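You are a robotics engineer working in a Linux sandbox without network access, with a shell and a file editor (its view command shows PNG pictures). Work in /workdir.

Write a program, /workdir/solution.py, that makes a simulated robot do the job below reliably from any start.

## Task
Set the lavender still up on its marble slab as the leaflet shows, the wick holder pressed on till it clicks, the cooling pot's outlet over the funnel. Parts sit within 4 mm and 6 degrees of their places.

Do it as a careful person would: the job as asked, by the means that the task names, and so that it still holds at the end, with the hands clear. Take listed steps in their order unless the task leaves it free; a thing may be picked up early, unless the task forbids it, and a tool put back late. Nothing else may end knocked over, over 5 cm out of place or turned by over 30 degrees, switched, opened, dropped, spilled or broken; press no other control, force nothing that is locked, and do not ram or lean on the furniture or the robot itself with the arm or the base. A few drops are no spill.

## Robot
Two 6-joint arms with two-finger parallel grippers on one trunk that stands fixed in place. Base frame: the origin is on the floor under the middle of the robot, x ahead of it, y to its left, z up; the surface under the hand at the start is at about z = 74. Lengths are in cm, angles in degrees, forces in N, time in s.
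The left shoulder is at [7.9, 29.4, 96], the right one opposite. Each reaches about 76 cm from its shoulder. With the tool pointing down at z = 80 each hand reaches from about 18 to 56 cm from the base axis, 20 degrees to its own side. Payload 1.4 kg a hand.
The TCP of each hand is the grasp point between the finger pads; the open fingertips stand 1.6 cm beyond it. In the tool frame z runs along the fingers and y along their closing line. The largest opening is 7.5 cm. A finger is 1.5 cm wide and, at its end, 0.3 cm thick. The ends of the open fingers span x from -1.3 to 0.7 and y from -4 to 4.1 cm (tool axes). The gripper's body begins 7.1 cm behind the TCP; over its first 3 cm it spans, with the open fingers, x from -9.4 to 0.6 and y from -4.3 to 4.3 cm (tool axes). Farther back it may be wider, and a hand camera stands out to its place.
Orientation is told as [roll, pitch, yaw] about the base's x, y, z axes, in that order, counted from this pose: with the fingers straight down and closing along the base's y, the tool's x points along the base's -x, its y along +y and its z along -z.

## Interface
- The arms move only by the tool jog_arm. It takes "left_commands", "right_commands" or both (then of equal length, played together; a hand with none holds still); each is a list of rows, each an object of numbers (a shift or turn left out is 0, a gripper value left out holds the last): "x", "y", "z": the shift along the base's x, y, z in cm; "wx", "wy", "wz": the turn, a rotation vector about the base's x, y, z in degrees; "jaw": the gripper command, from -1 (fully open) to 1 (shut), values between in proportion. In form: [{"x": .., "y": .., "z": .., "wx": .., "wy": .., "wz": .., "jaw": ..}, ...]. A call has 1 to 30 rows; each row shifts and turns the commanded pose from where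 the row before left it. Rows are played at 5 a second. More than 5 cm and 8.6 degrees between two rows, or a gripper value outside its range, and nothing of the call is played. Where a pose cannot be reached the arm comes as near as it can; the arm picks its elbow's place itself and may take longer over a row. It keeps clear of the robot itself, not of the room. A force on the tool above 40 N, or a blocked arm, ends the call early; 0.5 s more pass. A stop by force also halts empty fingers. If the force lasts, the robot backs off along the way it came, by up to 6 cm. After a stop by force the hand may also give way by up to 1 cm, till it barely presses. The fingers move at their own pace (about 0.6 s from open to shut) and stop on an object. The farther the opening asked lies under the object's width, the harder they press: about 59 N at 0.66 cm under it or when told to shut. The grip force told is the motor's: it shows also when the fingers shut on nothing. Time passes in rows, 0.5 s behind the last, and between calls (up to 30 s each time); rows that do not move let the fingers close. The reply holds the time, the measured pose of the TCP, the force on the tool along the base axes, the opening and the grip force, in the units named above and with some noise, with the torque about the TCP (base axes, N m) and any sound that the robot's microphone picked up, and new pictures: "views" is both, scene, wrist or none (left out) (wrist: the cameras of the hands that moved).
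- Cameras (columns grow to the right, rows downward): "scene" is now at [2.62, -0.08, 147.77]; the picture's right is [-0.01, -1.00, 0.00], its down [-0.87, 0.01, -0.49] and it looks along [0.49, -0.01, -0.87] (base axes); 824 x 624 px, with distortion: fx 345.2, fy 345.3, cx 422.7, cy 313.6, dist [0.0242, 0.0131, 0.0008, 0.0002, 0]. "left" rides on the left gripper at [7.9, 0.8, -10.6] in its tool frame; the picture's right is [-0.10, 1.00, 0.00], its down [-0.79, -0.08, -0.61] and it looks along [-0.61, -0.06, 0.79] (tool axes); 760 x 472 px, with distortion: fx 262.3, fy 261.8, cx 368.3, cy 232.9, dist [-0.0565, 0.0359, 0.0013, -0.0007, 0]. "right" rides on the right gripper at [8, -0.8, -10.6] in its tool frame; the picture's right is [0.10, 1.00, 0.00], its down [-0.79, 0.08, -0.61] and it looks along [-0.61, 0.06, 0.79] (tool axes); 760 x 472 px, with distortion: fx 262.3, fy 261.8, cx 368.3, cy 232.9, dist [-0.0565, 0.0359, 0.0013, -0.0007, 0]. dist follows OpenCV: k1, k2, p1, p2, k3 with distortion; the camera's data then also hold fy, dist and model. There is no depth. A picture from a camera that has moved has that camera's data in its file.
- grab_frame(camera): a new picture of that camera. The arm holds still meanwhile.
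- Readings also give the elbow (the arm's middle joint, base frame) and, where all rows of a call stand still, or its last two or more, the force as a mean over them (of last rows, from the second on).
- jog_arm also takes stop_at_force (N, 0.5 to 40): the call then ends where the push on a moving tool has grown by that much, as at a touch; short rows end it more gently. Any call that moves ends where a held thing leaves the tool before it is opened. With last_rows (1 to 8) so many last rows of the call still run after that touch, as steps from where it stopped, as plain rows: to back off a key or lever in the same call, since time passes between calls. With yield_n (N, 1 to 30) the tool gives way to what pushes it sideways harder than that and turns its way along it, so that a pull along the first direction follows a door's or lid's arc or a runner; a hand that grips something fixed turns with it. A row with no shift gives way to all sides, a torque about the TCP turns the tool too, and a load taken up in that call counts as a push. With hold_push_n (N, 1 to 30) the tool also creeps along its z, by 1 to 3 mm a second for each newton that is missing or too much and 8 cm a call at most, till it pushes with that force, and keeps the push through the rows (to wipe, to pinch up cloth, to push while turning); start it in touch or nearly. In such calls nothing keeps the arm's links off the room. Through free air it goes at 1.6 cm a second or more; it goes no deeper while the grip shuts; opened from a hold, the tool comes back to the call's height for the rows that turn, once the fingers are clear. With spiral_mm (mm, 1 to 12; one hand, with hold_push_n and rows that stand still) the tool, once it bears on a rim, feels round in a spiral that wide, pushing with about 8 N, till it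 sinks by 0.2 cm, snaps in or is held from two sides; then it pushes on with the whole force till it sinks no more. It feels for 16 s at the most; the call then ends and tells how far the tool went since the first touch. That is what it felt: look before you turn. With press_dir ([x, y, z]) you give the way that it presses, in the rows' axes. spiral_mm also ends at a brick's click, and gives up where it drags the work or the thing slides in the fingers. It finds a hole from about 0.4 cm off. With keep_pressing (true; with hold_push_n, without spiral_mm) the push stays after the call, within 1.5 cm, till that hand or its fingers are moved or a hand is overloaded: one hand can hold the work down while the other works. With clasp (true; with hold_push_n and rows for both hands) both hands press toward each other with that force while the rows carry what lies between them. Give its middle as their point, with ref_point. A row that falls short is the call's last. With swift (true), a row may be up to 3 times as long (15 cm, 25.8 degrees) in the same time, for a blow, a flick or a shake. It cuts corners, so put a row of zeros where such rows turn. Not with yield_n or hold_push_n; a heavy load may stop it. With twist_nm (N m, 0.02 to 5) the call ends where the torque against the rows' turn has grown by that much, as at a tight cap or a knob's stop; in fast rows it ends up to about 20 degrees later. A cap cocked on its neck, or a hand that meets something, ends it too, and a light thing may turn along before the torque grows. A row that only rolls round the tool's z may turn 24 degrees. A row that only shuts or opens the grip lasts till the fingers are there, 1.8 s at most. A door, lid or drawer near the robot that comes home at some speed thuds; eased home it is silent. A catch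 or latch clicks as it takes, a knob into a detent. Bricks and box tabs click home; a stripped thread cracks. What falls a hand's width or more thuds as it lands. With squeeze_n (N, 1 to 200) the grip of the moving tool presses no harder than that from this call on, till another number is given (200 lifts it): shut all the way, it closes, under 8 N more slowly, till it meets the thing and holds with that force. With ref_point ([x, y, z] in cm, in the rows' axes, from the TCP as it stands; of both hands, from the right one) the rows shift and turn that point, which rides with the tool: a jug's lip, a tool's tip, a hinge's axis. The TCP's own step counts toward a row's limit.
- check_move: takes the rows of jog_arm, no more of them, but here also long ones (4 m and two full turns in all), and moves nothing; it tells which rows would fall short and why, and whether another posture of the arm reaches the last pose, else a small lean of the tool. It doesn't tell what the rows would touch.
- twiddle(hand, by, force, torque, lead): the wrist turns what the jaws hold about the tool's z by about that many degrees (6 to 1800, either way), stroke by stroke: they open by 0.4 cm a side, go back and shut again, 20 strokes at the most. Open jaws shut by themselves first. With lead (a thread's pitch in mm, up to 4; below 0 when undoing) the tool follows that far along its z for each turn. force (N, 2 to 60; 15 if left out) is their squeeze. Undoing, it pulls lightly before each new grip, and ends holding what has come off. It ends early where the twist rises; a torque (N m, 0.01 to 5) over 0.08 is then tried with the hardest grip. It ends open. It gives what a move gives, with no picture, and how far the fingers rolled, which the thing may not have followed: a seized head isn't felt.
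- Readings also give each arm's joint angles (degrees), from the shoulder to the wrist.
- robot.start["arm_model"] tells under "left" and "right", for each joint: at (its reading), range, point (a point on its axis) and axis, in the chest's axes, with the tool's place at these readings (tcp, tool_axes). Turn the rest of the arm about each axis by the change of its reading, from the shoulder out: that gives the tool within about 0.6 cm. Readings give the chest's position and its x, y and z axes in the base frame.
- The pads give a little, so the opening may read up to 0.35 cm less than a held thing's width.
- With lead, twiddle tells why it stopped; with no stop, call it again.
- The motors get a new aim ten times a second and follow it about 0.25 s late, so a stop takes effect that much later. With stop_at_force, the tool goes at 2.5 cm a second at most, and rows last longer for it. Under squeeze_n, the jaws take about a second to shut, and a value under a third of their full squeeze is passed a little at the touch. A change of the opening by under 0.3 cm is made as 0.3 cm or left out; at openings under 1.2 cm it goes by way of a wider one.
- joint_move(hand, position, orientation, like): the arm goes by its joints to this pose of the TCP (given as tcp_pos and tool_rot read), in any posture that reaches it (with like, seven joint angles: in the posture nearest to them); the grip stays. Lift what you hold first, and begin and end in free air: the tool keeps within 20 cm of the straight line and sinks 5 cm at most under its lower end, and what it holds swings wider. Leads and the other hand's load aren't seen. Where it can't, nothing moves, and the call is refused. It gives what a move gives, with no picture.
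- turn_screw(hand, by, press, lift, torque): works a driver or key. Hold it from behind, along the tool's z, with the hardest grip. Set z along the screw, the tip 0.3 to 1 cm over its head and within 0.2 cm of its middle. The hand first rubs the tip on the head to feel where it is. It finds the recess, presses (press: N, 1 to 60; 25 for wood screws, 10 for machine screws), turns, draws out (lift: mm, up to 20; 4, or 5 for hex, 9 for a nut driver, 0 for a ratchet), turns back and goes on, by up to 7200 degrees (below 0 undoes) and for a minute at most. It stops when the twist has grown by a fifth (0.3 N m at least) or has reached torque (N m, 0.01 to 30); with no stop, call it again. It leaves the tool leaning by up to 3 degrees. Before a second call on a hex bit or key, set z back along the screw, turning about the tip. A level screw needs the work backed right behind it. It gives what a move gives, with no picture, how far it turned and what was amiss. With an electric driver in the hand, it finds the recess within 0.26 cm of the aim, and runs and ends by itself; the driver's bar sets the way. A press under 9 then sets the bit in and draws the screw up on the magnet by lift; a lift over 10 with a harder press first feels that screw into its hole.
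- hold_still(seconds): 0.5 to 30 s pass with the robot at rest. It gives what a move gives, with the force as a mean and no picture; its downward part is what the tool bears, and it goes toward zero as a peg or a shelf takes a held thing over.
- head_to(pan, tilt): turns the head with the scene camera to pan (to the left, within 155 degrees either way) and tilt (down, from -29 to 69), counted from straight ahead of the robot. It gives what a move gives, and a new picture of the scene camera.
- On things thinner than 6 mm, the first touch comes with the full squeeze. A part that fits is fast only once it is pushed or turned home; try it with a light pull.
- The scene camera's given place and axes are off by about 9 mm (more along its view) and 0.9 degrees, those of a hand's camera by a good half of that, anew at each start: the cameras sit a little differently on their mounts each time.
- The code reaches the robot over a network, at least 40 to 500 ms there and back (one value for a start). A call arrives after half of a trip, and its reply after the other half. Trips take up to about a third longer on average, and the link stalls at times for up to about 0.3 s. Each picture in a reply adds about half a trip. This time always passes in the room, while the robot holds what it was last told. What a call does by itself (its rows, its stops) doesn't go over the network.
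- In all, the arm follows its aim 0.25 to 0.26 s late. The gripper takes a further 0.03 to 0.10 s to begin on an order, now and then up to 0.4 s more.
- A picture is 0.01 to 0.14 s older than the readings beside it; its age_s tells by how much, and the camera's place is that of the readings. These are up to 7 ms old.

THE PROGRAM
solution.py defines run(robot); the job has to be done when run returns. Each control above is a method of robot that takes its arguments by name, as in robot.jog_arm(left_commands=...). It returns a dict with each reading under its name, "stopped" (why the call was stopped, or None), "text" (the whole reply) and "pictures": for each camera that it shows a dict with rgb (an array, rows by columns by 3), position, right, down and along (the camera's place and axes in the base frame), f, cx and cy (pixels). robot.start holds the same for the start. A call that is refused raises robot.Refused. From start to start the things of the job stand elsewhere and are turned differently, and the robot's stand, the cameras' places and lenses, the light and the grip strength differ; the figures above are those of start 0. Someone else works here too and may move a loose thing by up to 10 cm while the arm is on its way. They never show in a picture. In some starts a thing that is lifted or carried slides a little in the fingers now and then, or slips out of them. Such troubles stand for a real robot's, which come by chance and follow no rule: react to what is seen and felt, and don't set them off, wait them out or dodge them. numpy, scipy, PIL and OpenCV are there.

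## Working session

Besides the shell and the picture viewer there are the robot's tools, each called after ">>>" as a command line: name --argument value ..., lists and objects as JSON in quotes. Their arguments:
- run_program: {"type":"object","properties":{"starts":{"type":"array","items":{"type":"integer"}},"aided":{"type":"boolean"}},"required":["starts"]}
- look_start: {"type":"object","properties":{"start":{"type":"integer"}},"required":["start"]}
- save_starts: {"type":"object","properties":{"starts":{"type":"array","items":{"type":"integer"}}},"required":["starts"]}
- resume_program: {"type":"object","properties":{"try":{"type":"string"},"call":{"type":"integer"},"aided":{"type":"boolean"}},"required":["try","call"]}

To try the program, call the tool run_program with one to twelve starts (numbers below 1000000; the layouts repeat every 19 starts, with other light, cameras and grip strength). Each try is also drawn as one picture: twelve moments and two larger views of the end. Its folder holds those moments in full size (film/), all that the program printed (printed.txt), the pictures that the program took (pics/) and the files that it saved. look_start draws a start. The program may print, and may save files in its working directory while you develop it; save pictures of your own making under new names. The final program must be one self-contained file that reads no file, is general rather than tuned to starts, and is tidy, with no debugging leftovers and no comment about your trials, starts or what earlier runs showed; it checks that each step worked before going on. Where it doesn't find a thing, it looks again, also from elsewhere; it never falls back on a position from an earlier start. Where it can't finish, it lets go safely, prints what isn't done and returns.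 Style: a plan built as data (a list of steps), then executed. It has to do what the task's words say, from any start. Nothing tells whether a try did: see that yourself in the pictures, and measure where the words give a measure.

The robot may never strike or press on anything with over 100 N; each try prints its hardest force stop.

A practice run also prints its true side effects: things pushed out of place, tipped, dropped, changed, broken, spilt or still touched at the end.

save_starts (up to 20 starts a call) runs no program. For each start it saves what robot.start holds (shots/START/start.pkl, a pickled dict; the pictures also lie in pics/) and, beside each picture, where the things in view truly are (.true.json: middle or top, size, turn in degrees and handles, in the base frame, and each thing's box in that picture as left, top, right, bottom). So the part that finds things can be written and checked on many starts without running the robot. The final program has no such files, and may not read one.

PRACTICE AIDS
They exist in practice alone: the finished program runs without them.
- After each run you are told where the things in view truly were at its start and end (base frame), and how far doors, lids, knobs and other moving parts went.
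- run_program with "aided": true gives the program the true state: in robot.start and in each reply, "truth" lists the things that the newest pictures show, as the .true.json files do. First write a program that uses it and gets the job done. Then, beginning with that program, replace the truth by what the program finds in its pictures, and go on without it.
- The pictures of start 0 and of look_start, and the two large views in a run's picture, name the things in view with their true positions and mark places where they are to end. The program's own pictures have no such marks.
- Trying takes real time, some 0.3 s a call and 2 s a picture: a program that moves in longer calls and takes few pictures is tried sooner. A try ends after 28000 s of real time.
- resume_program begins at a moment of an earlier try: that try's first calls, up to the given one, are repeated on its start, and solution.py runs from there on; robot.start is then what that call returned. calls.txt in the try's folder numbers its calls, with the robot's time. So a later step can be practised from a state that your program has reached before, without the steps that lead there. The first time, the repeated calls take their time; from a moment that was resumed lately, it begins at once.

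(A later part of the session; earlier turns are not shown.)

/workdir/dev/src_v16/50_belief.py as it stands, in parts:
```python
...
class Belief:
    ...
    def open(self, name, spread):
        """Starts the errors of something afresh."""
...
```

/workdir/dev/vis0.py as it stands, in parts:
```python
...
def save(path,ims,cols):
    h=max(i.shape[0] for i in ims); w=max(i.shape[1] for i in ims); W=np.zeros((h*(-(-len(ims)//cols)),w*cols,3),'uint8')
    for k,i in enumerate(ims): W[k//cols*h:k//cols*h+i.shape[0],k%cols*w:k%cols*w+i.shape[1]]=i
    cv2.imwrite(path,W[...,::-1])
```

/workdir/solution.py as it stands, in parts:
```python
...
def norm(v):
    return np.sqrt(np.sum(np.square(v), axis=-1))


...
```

```bash
cd /workdir; cmp solution.py runs/055_start2010/solution.py && echo same; cat dev/chk045.py | head -70; ls runs | tail -15; ls runs/055_start2010 runs/*start2024* | head -60
```

```text
same
import numpy as np
R={2000:dict(slab=(48.9,-14.4,69),burner=(45.6,-23.1),trivet=(45.5,-23.2,159),boiler=(45.6,-23.2),column=(45.5,-23.2),dome=(45.6,-23.1),flask=(52.8,-3.7),funnel=(52.8,-3.6),ped=(50.3,-10.4),pot=(51.0,-8.5,72),coil=(50.4,-10.4),pipe=(47.9,-16.8,69),th=(45.6,-23.1)),
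2001:dict(slab=(46.1,-2.7,155),burner=(54.6,-6.7),trivet=(54.4,-6.6,155),boiler=(54.4,-6.7),column=(54.5,-6.7),dome=(54.5,-6.7),flask=(35.8,2.2),funnel=(35.8,2.2),ped=(42.3,-0.8),pot=(40.5,-0.1,157),coil=(42.3,-0.8),pipe=(48.4,-3.7,154),th=(54.5,-6.6)),
2002:dict(slab=(39.2,-1.9,-67),trivet=(35.4,6.7,113),boiler=(35.3,6.7),column=(35.2,6.7),dome=(35.3,6.7),flask=(43.6,-12.3),funnel=(43.6,-12.3),ped=(40.8,-5.7),pot=(41.5,-7.5,-68),coil=(40.8,-5.7),pipe=(38.0,0.5,-66),th=(35.3,6.7)),
2003:dict(slab=(38.6,2.5,-96),trivet=(39.5,11.8,84),boiler=(39.5,11.8),column=(39.5,11.8),dome=(39.5,11.9),flask=(37.3,-8.8),funnel=(37.2,-8.7),ped=(38.1,-1.6),pot=(37.8,-3.6,-97),coil=(38.0,-1.5),pipe=(38.7,5.1,-96),th=(39.4,11.9)),
2004:dict(slab=(46.0,-7.9,-162),burner=(54.9,-4.9),trivet=(54.7,-4.8,-161),boiler=(54.7,-4.9),column=(54.6,-4.9),dome=(54.6,-4.9),flask=(35.1,-11.4),funnel=(35.1,-11.3),ped=(42.1,-9.2),pot=(40.1,-9.8,-161),coil=(41.9,-9.2),pipe=(48.3,-7.1,-161),th=(54.7,-4.8)),
2006:dict(slab=(43.3,-5.6,-153),burner=(51.6,-1.4),trivet=(51.4,-1.4,27),boiler=(51.4,-1.4),column=(51.3,-1.4),dome=(51.4,-1.4),flask=(33.1,-10.9),funnel=(33.0,-10.9),ped=(39.6,-7.5),pot=(37.9,-8.4,-153),coil=(39.6,-7.6),pipe=(45.5,-4.5,-152),th=(51.4,-1.3)),
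2007:dict(slab=(36.3,0.5,-86),trivet=(35.6,9.8,-87),boiler=(35.6,9.8),column=(35.6,9.7),dome=(35.6,9.8),flask=(36.9,-10.9),funnel=(37.0,-10.9),ped=(36.6,-3.8),pot=(36.6,-5.7,-87),coil=(36.5,-3.7),pipe=(36.0,3.1,-86),th=(35.5,9.9)),
2008:dict(slab=(44.4,-12.5,-133),burner=(50.8,-5.7),trivet=(50.6,-5.8,-133),boiler=(50.7,-5.8),column=(50.6,-5.8),dome=(50.6,-5.9),flask=(36.6,-20.9),funnel=(36.5,-20.9),ped=(41.4,-15.6),pot=(39.9,-17.0,-134),coil=(41.3,-15.7),pipe=(45.8,-10.8,-134),th=(50.5,-6.0)),
2009:dict(slab=(50.8,-14.6,-88),burner=(50.5,-5.3),trivet=(50.3,-5.2,-179),boiler=(50.3,-5.3),column=(50.3,-5.4),dome=(50.3,-5.4),flask=(51.2,-26.0),funnel=(51.3,-26.0),ped=(50.9,-18.8),pot=(51.0,-20.7,-86),coil=(50.7,-18.7),pipe=(50.5,-12.1,-88),th=(50.3,-5.3))}
X=dict(burner=-9.3,trivet=-9.3,boiler=-9.3,column=-9.3,dome=-9.3,th=-9.3,flask=11.44,funnel=11.44,ped=4.21,coil=4.21,pot=6.14,pipe=-2.55)
for s,d in R.items():
    x,y,a=d['slab'];u=np.array([np.cos(np.radians(a)),np.sin(np.radians(a))])
    e={k:np.linalg.norm(np.array(v[:2])-(np.array([x,y])+X[k]*u)) for k,v in d.items() if k!='slab'}
    w=max(e,key=e.get)
    print(s,'worst',w,round(e[w]*10,1),'mm; pot',d['pot'][2]-a,'pipe',d['pipe'][2]-a,'trivet',(d['trivet'][2]-a+45)%90-45, {k:round(v*10,1) for k,v in e.items() if v>0.2})
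054_start2005
054_start29
054_start48
054_start67
054_start86
055_start2010
055_start2011
055_start2012
055_start2013
055_start2014
055_start2015
055_start2016
055_start2017
055_start2018
055_start2024
runs/055_start2010:
calls.txt
film
film.png
pics
printed.txt
solution.py

runs/055_start2024:
calls.txt
film
film.png
pics
printed.txt
solution.py
```

```bash
cd /workdir; for s in 2010 2011 2012 2013 2014 2015 2016 2017 2018 2024; do echo "== $s"; tail -8 runs/055_start$s/printed.txt; done; ls runs/055_start2010/film; python3 -c "
from PIL import Image
print(Image.open('runs/055_start2010/film.png').size)"
```

```text
== 2010
Trouble with the pedestal: stopped in row 6 (right hand): the held thing left the tool; the commanded pose is now the measured one.
The still is set up.
== 2011
The still is set up.
== 2012
The still is set up.
== 2013
The still is set up.
== 2014
Trouble with the pedestal: the pedestal is not where it should be.
The still is set up.
== 2015
The still is set up.
== 2016
The still is set up.
== 2017
Trouble with the pot: stopped in row 6 (right hand): the held thing left the tool; the commanded pose is now the measured one.
The still is set up.
== 2018
Trouble with the trivet: the trivet is not where it should be.
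The still is set up.
== 2024
Trouble with the thermometer: stopped in row 4 (right hand): the held thing left the tool; the commanded pose is now the measured one.
Trouble with the thermometer: no arm can take the thermometer to its place.
Trouble with the thermometer: no arm can take the thermometer to its place.
Trouble with the thermometer: no arm can take the thermometer to its place.
Trouble with the thermometer: no arm can take the thermometer to its place.
Trouble with the thermometer: no arm can take the thermometer to its place.
Stopped: the thermometer does not get to its place.
Not done: thermometer onto pipe.
00_0s.png
01_27s.png
02_67s.png
03_95s.png
04_144s.png
05_184s.png
06_258s.png
07_327s.png
08_469s.png
09_578s.png
10_755s.png
11_776s.png
(1280, 1000)
```

View /workdir/runs/055_start2024/film.png

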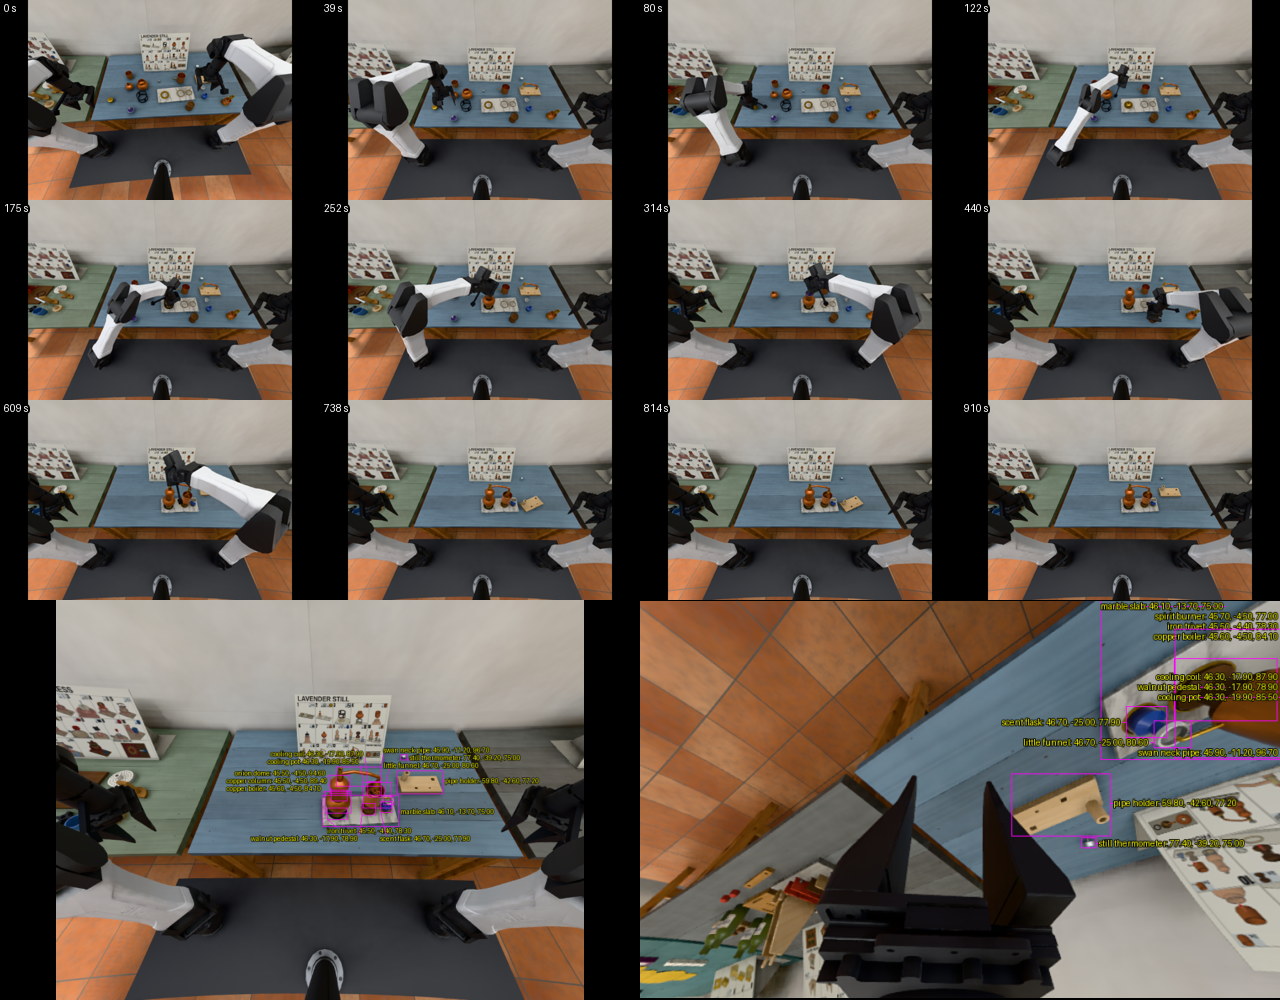

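```bash
cd /workdir; python3 -c "
from PIL import Image, ImageDraw
ss=list(range(2010,2019))
for k in range(3):
    out=Image.new('RGB',(1600,1500))
    for i,s in enumerate(ss[3*k:3*k+3]):
        im=Image.open(f'runs/055_start{s}/film.png').convert('RGB').crop((0,600,1280,1000)).resize((1600,500),Image.LANCZOS)
        ImageDraw.Draw(im).text((4,4),str(s),fill='white')
        out.paste(im,(0,500*i))
    out.save(f'dev/end055_{k}.png')
"
```

```text
(no output)
```

View /workdir/dev/end055_0.png

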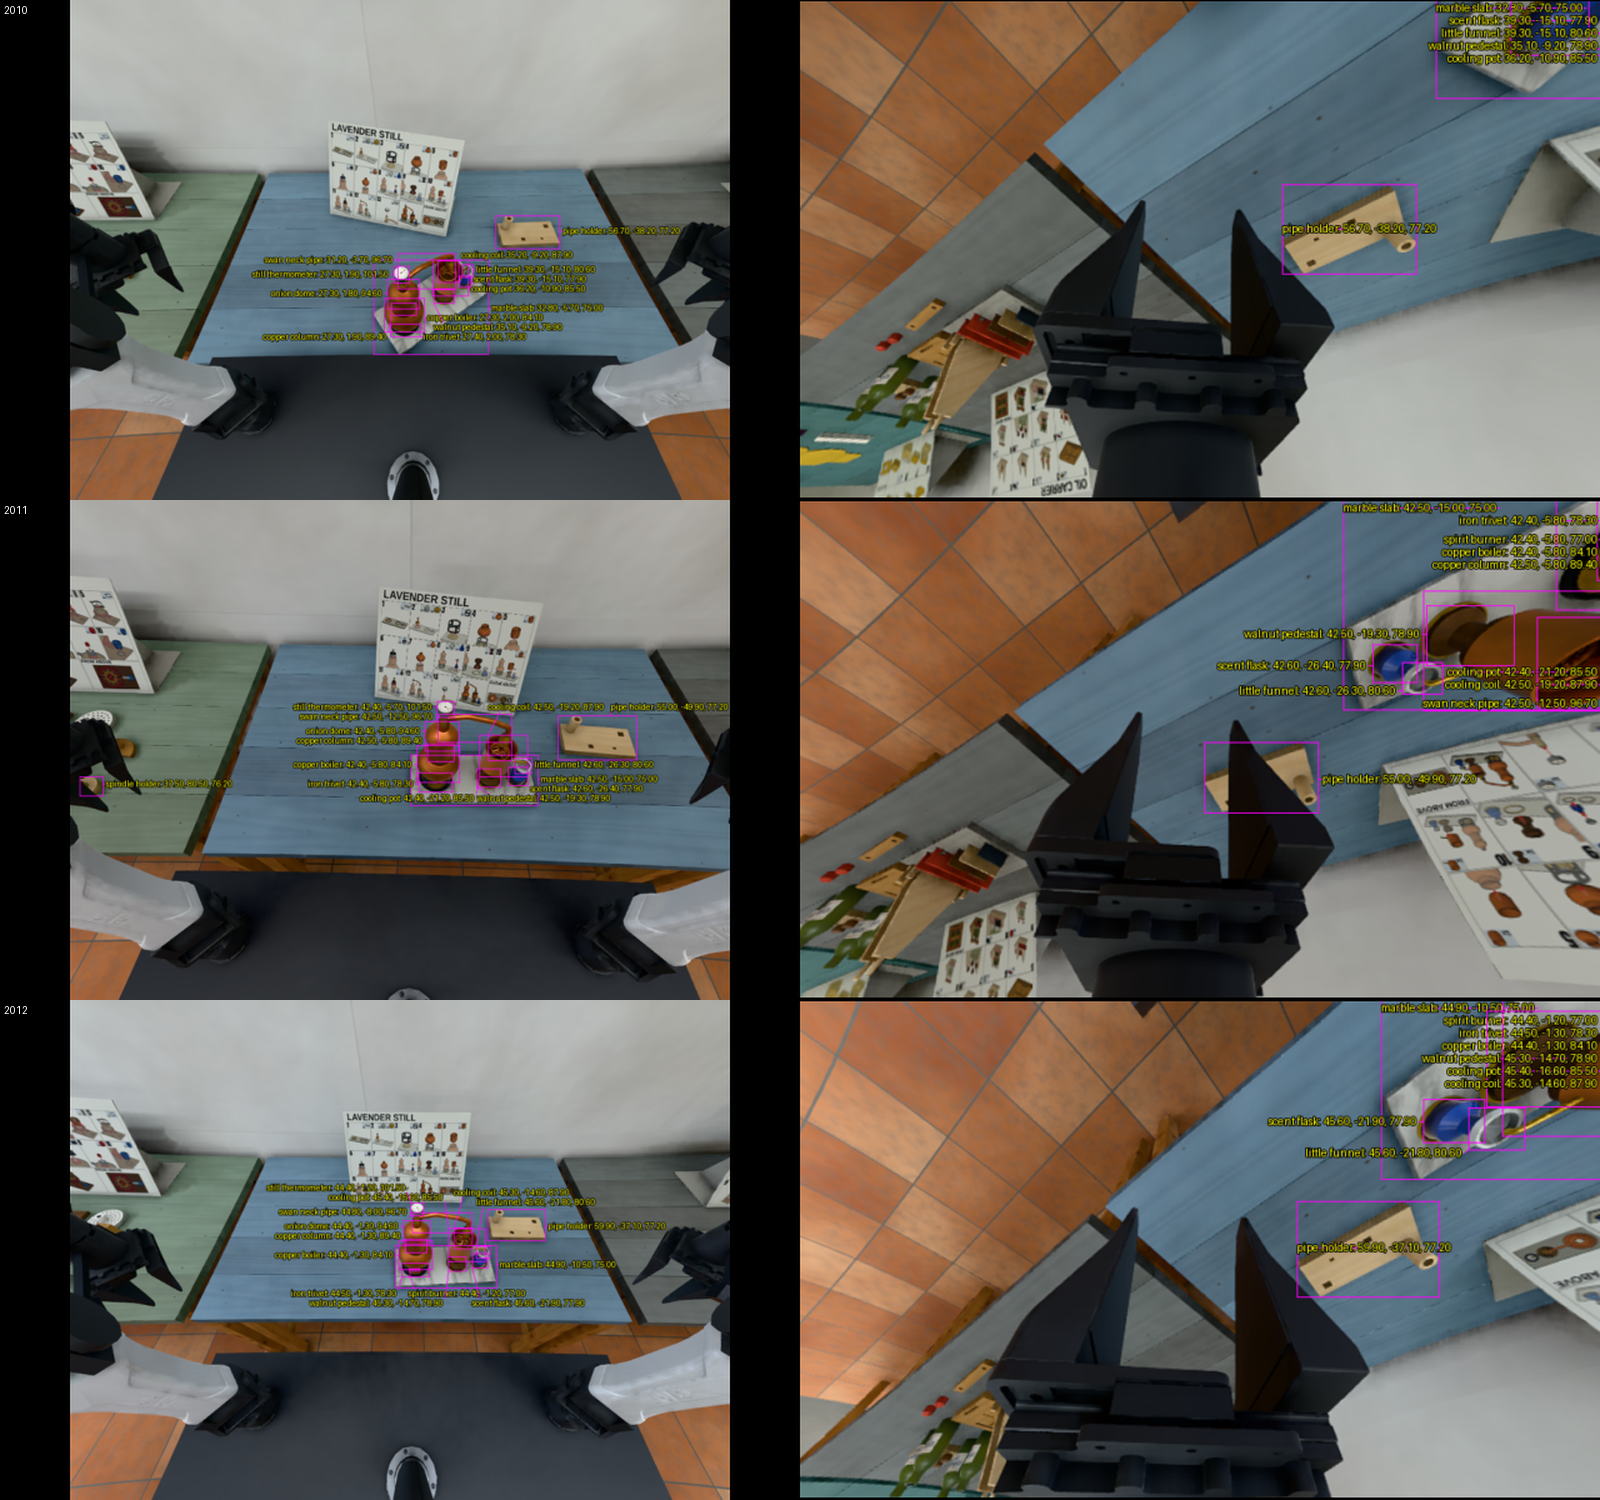

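View /workdir/dev/end055_1.png

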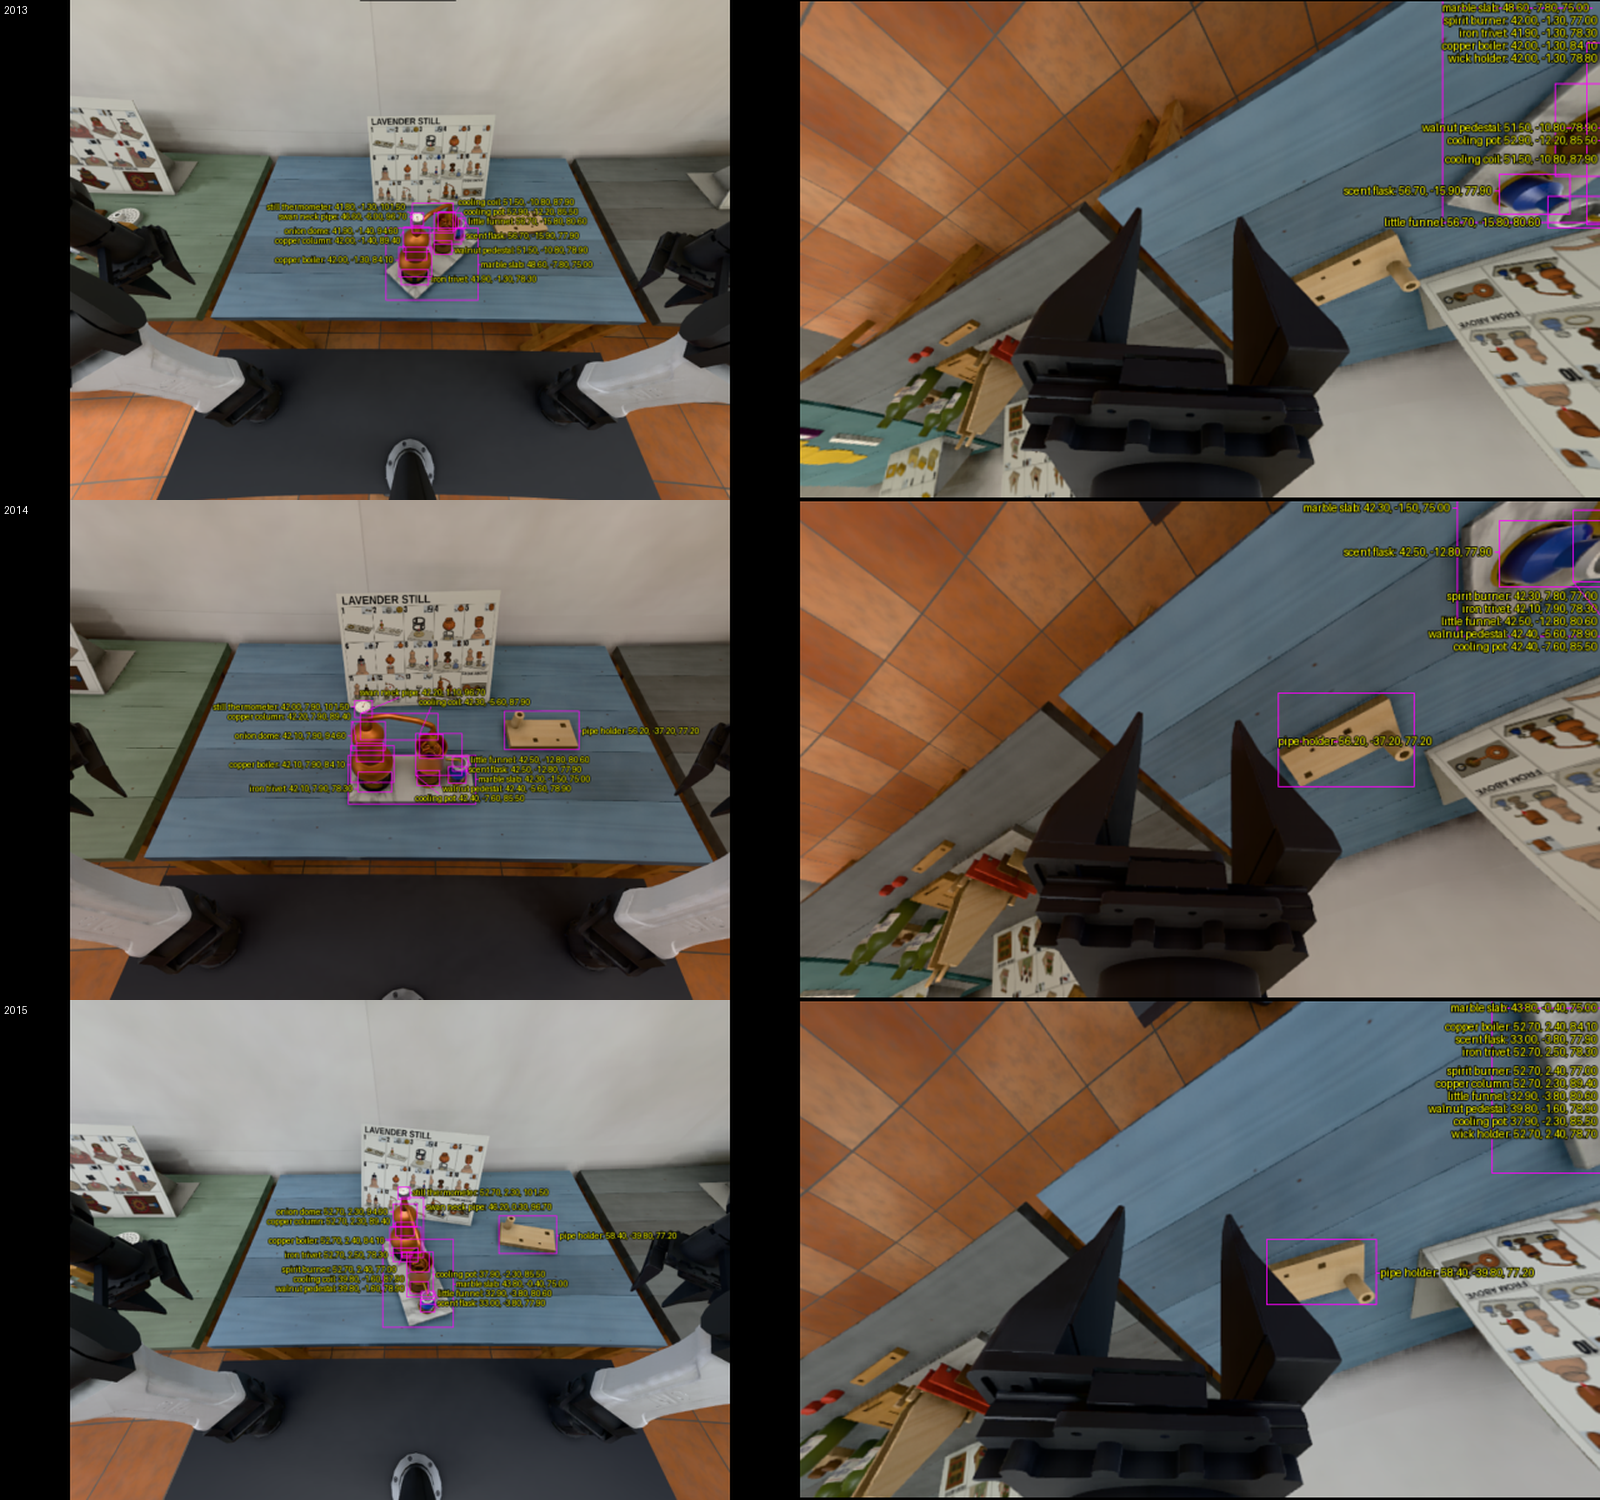

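View /workdir/dev/end055_2.png

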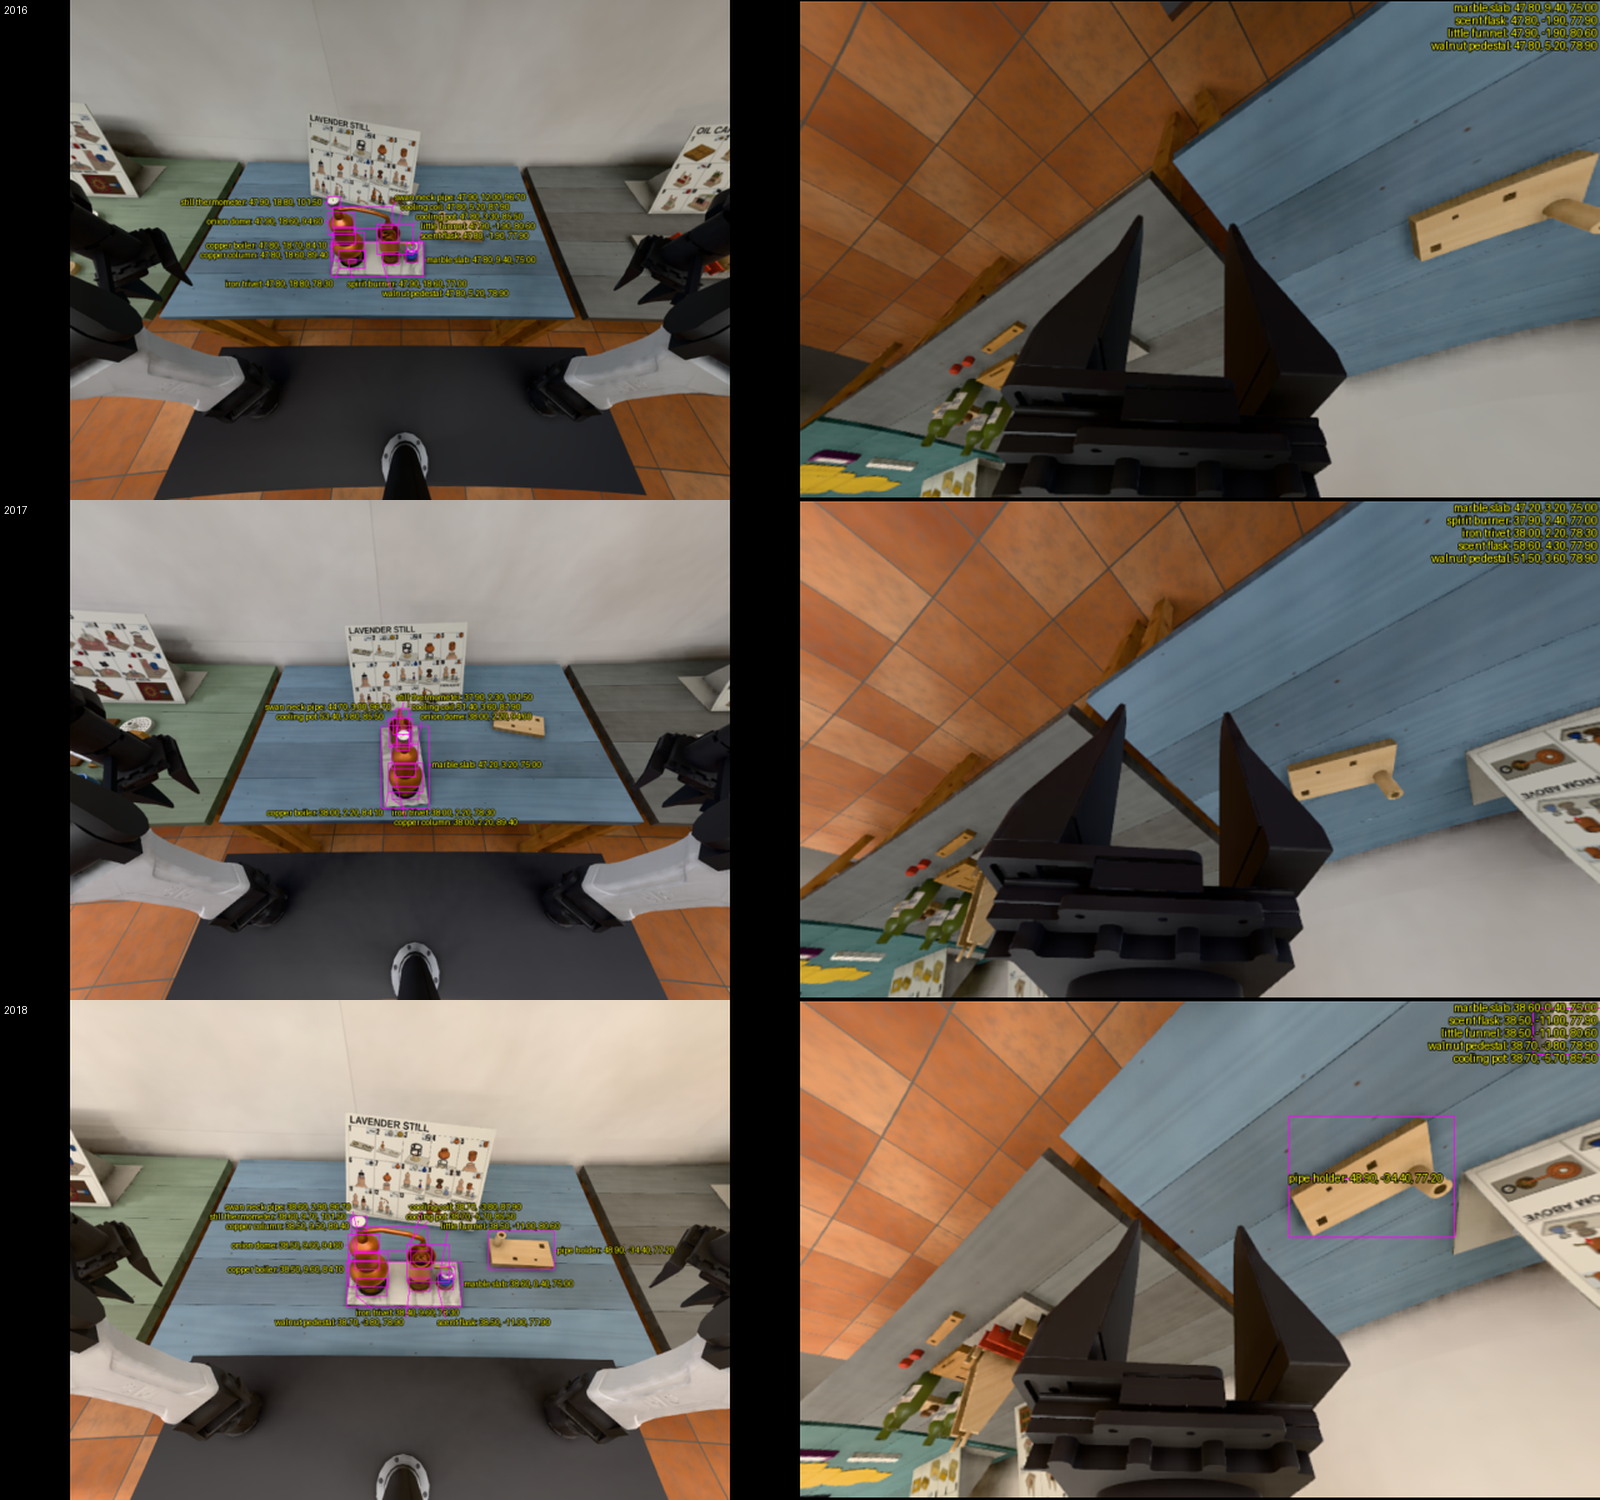

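```bash
cd /workdir; cat > dev/chk055.py <<'E'
import numpy as np
R={2010:dict(slab=(32.8,-5.7),trivet=(27.4,2.0),boiler=(27.3,2.0),column=(27.3,1.9),dome=(27.3,1.8),th=(27.3,1.9),flask=(39.3,-15.1),funnel=(39.3,-15.1),ped=(35.1,-9.2),pot=(36.2,-10.9),coil=(35.2,-9.2),pipe=(31.2,-3.7)),
2011:dict(slab=(42.5,-15.0),burner=(42.4,-5.8),trivet=(42.4,-5.8),boiler=(42.4,-5.8),column=(42.5,-5.8),dome=(42.4,-5.8),th=(42.4,-5.7),flask=(42.6,-26.4),funnel=(42.6,-26.3),ped=(42.5,-19.3),pot=(42.4,-21.2),coil=(42.5,-19.2),pipe=(42.5,-12.5)),
2012:dict(slab=(44.9,-10.5),burner=(44.4,-1.2),trivet=(44.5,-1.3),boiler=(44.4,-1.3),column=(44.4,-1.3),dome=(44.4,-1.3),flask=(45.6,-21.9),funnel=(45.6,-21.8),ped=(45.3,-14.7),pot=(45.4,-16.6),coil=(45.3,-14.6),pipe=(44.8,-8.0)),
2013:dict(slab=(48.6,-7.8),burner=(42.0,-1.3),trivet=(41.9,-1.3),boiler=(42.0,-1.3),column=(42.0,-1.4),dome=(41.9,-1.4),th=(41.8,-1.3),flask=(56.7,-15.9),funnel=(56.7,-15.8),ped=(51.5,-10.8),pot=(52.9,-12.2),coil=(51.5,-10.8),pipe=(46.6,-6.0)),
2014:dict(slab=(42.3,-1.5),burner=(42.3,7.8),trivet=(42.1,7.9),boiler=(42.1,7.9),column=(42.2,7.9),dome=(42.1,7.9),th=(42.0,7.9),flask=(42.5,-12.8),funnel=(42.5,-12.8),ped=(42.4,-5.6),pot=(42.4,-7.6),coil=(42.3,-5.6),pipe=(42.2,1.1)),
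2015:dict(slab=(43.8,-0.4),burner=(52.7,2.4),trivet=(52.7,2.5),boiler=(52.7,2.4),column=(52.7,2.3),dome=(52.7,2.3),th=(52.7,2.3),flask=(33.0,-3.8),funnel=(32.9,-3.8),ped=(39.8,-1.6),pot=(37.9,-2.3),coil=(39.8,-1.6),pipe=(46.2,0.3)),
2016:dict(slab=(47.8,9.4),burner=(47.9,18.6),trivet=(47.8,18.8),boiler=(47.8,18.7),column=(47.8,18.6),dome=(47.9,18.6),th=(47.9,18.8),flask=(47.8,-1.9),funnel=(47.9,-1.9),ped=(47.8,5.2),pot=(47.8,3.3),coil=(47.8,5.2),pipe=(47.9,12.0)),
2017:dict(slab=(47.2,3.2),burner=(37.9,2.4),trivet=(38.0,2.2),boiler=(38.0,2.2),column=(38.0,2.2),th=(37.9,2.3),flask=(58.6,4.3),ped=(51.5,3.6),pot=(53.4,3.8),coil=(51.4,3.6),pipe=(44.7,3.0)),
2018:dict(slab=(38.6,0.4),trivet=(38.4,9.6),boiler=(38.5,9.6),column=(38.5,9.5),dome=(38.5,9.6),th=(38.6,9.7),flask=(38.5,-11.0),funnel=(38.5,-11.0),ped=(38.7,-3.8),pot=(38.7,-5.7),coil=(38.7,-3.8),pipe=(38.6,2.9))}
X=dict(burner=-9.3,trivet=-9.3,boiler=-9.3,column=-9.3,dome=-9.3,th=-9.3,flask=11.44,funnel=11.44,ped=4.21,coil=4.21,pot=6.14,pipe=-2.55)
for s,d in R.items():
    c=np.array(d['slab']);u=sum(X[k]*(np.array(v)-c) for k,v in d.items() if k!='slab');u/=np.linalg.norm(u)
    e={k:np.linalg.norm(np.array(v)-c-X[k]*u) for k,v in d.items() if k!='slab'}
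    w=max(e,key=e.get);print(s,'axis',round(np.degrees(np.arctan2(u[1],u[0]))),'worst',w,round(e[w]*10,1),'mm')
E
python3 dev/chk055.py; for s in 2010 2011 2012 2013 2014 2015 2016 2017 2018 2024; do echo $s $(grep -ci click runs/055_start$s/calls.txt); done; head -3 runs/055_start2010/calls.txt | cut -c1-200; grep -n -i click solution.py
```

```text
2010 axis -55 worst pot 2.3 mm
2011 axis -90 worst pot 1.6 mm
2012 axis -87 worst coil 1.8 mm
2013 axis -44 worst pipe 1.8 mm
2014 axis -89 worst th 1.7 mm
2015 axis -163 worst trivet 1.4 mm
2016 axis -90 worst funnel 1.9 mm
2017 axis 6 worst burner 1.3 mm
2018 axis -90 worst column 2.1 mm
2010 0
2011 0
2012 0
2013 0
2014 0
2015 0
2016 0
2017 0
2018 0
2024 0
1 1.4 s joint_move
2 3.7 s jog_arm
3 4.5 s joint_move
588:    clicks: bool = False
611:    Step("wick holder", "burner", (0, 0, 2.4), 0.8, clicks=True),
1535:        self.sense, self.short, self.lag, self.clicked = np.zeros(6), np.zeros(6), FRICTION_LAG, False
1564:        self.clicked |= any(sound in str(reply.get("heard")) for sound in ("snap", "click"))
1921:        cost = room.awkwardness(tools, way.lifts, axial=way.axial) + place.clicks * 6 * ramp(180 - lean(tools), 36, 56)
2125:        self.done = [step for step in self.done if step.part != name or step.clicks]
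2380:        return self.press(arm, landing) if step.clicks else landing.height < step.entered
2383:        """Presses the held part down and eases off again, harder each time, till it clicks."""
2387:                if not arm.clicked:
2390:        arm.follow(np.array([arm.posture(home) if arm.clicked else resting] * 2))
2391:        return arm.clicked
2475:        elif self.transfer.step.clicks and arm.clicked:
2498:        """Whether a part has clicked home or, for the others, sits upright in the middle of its seat."""
2499:        if step.clicks:
2500:            return any(arm.clicked for arm in self.arms.values())
2547:                arm.clicked = False
```

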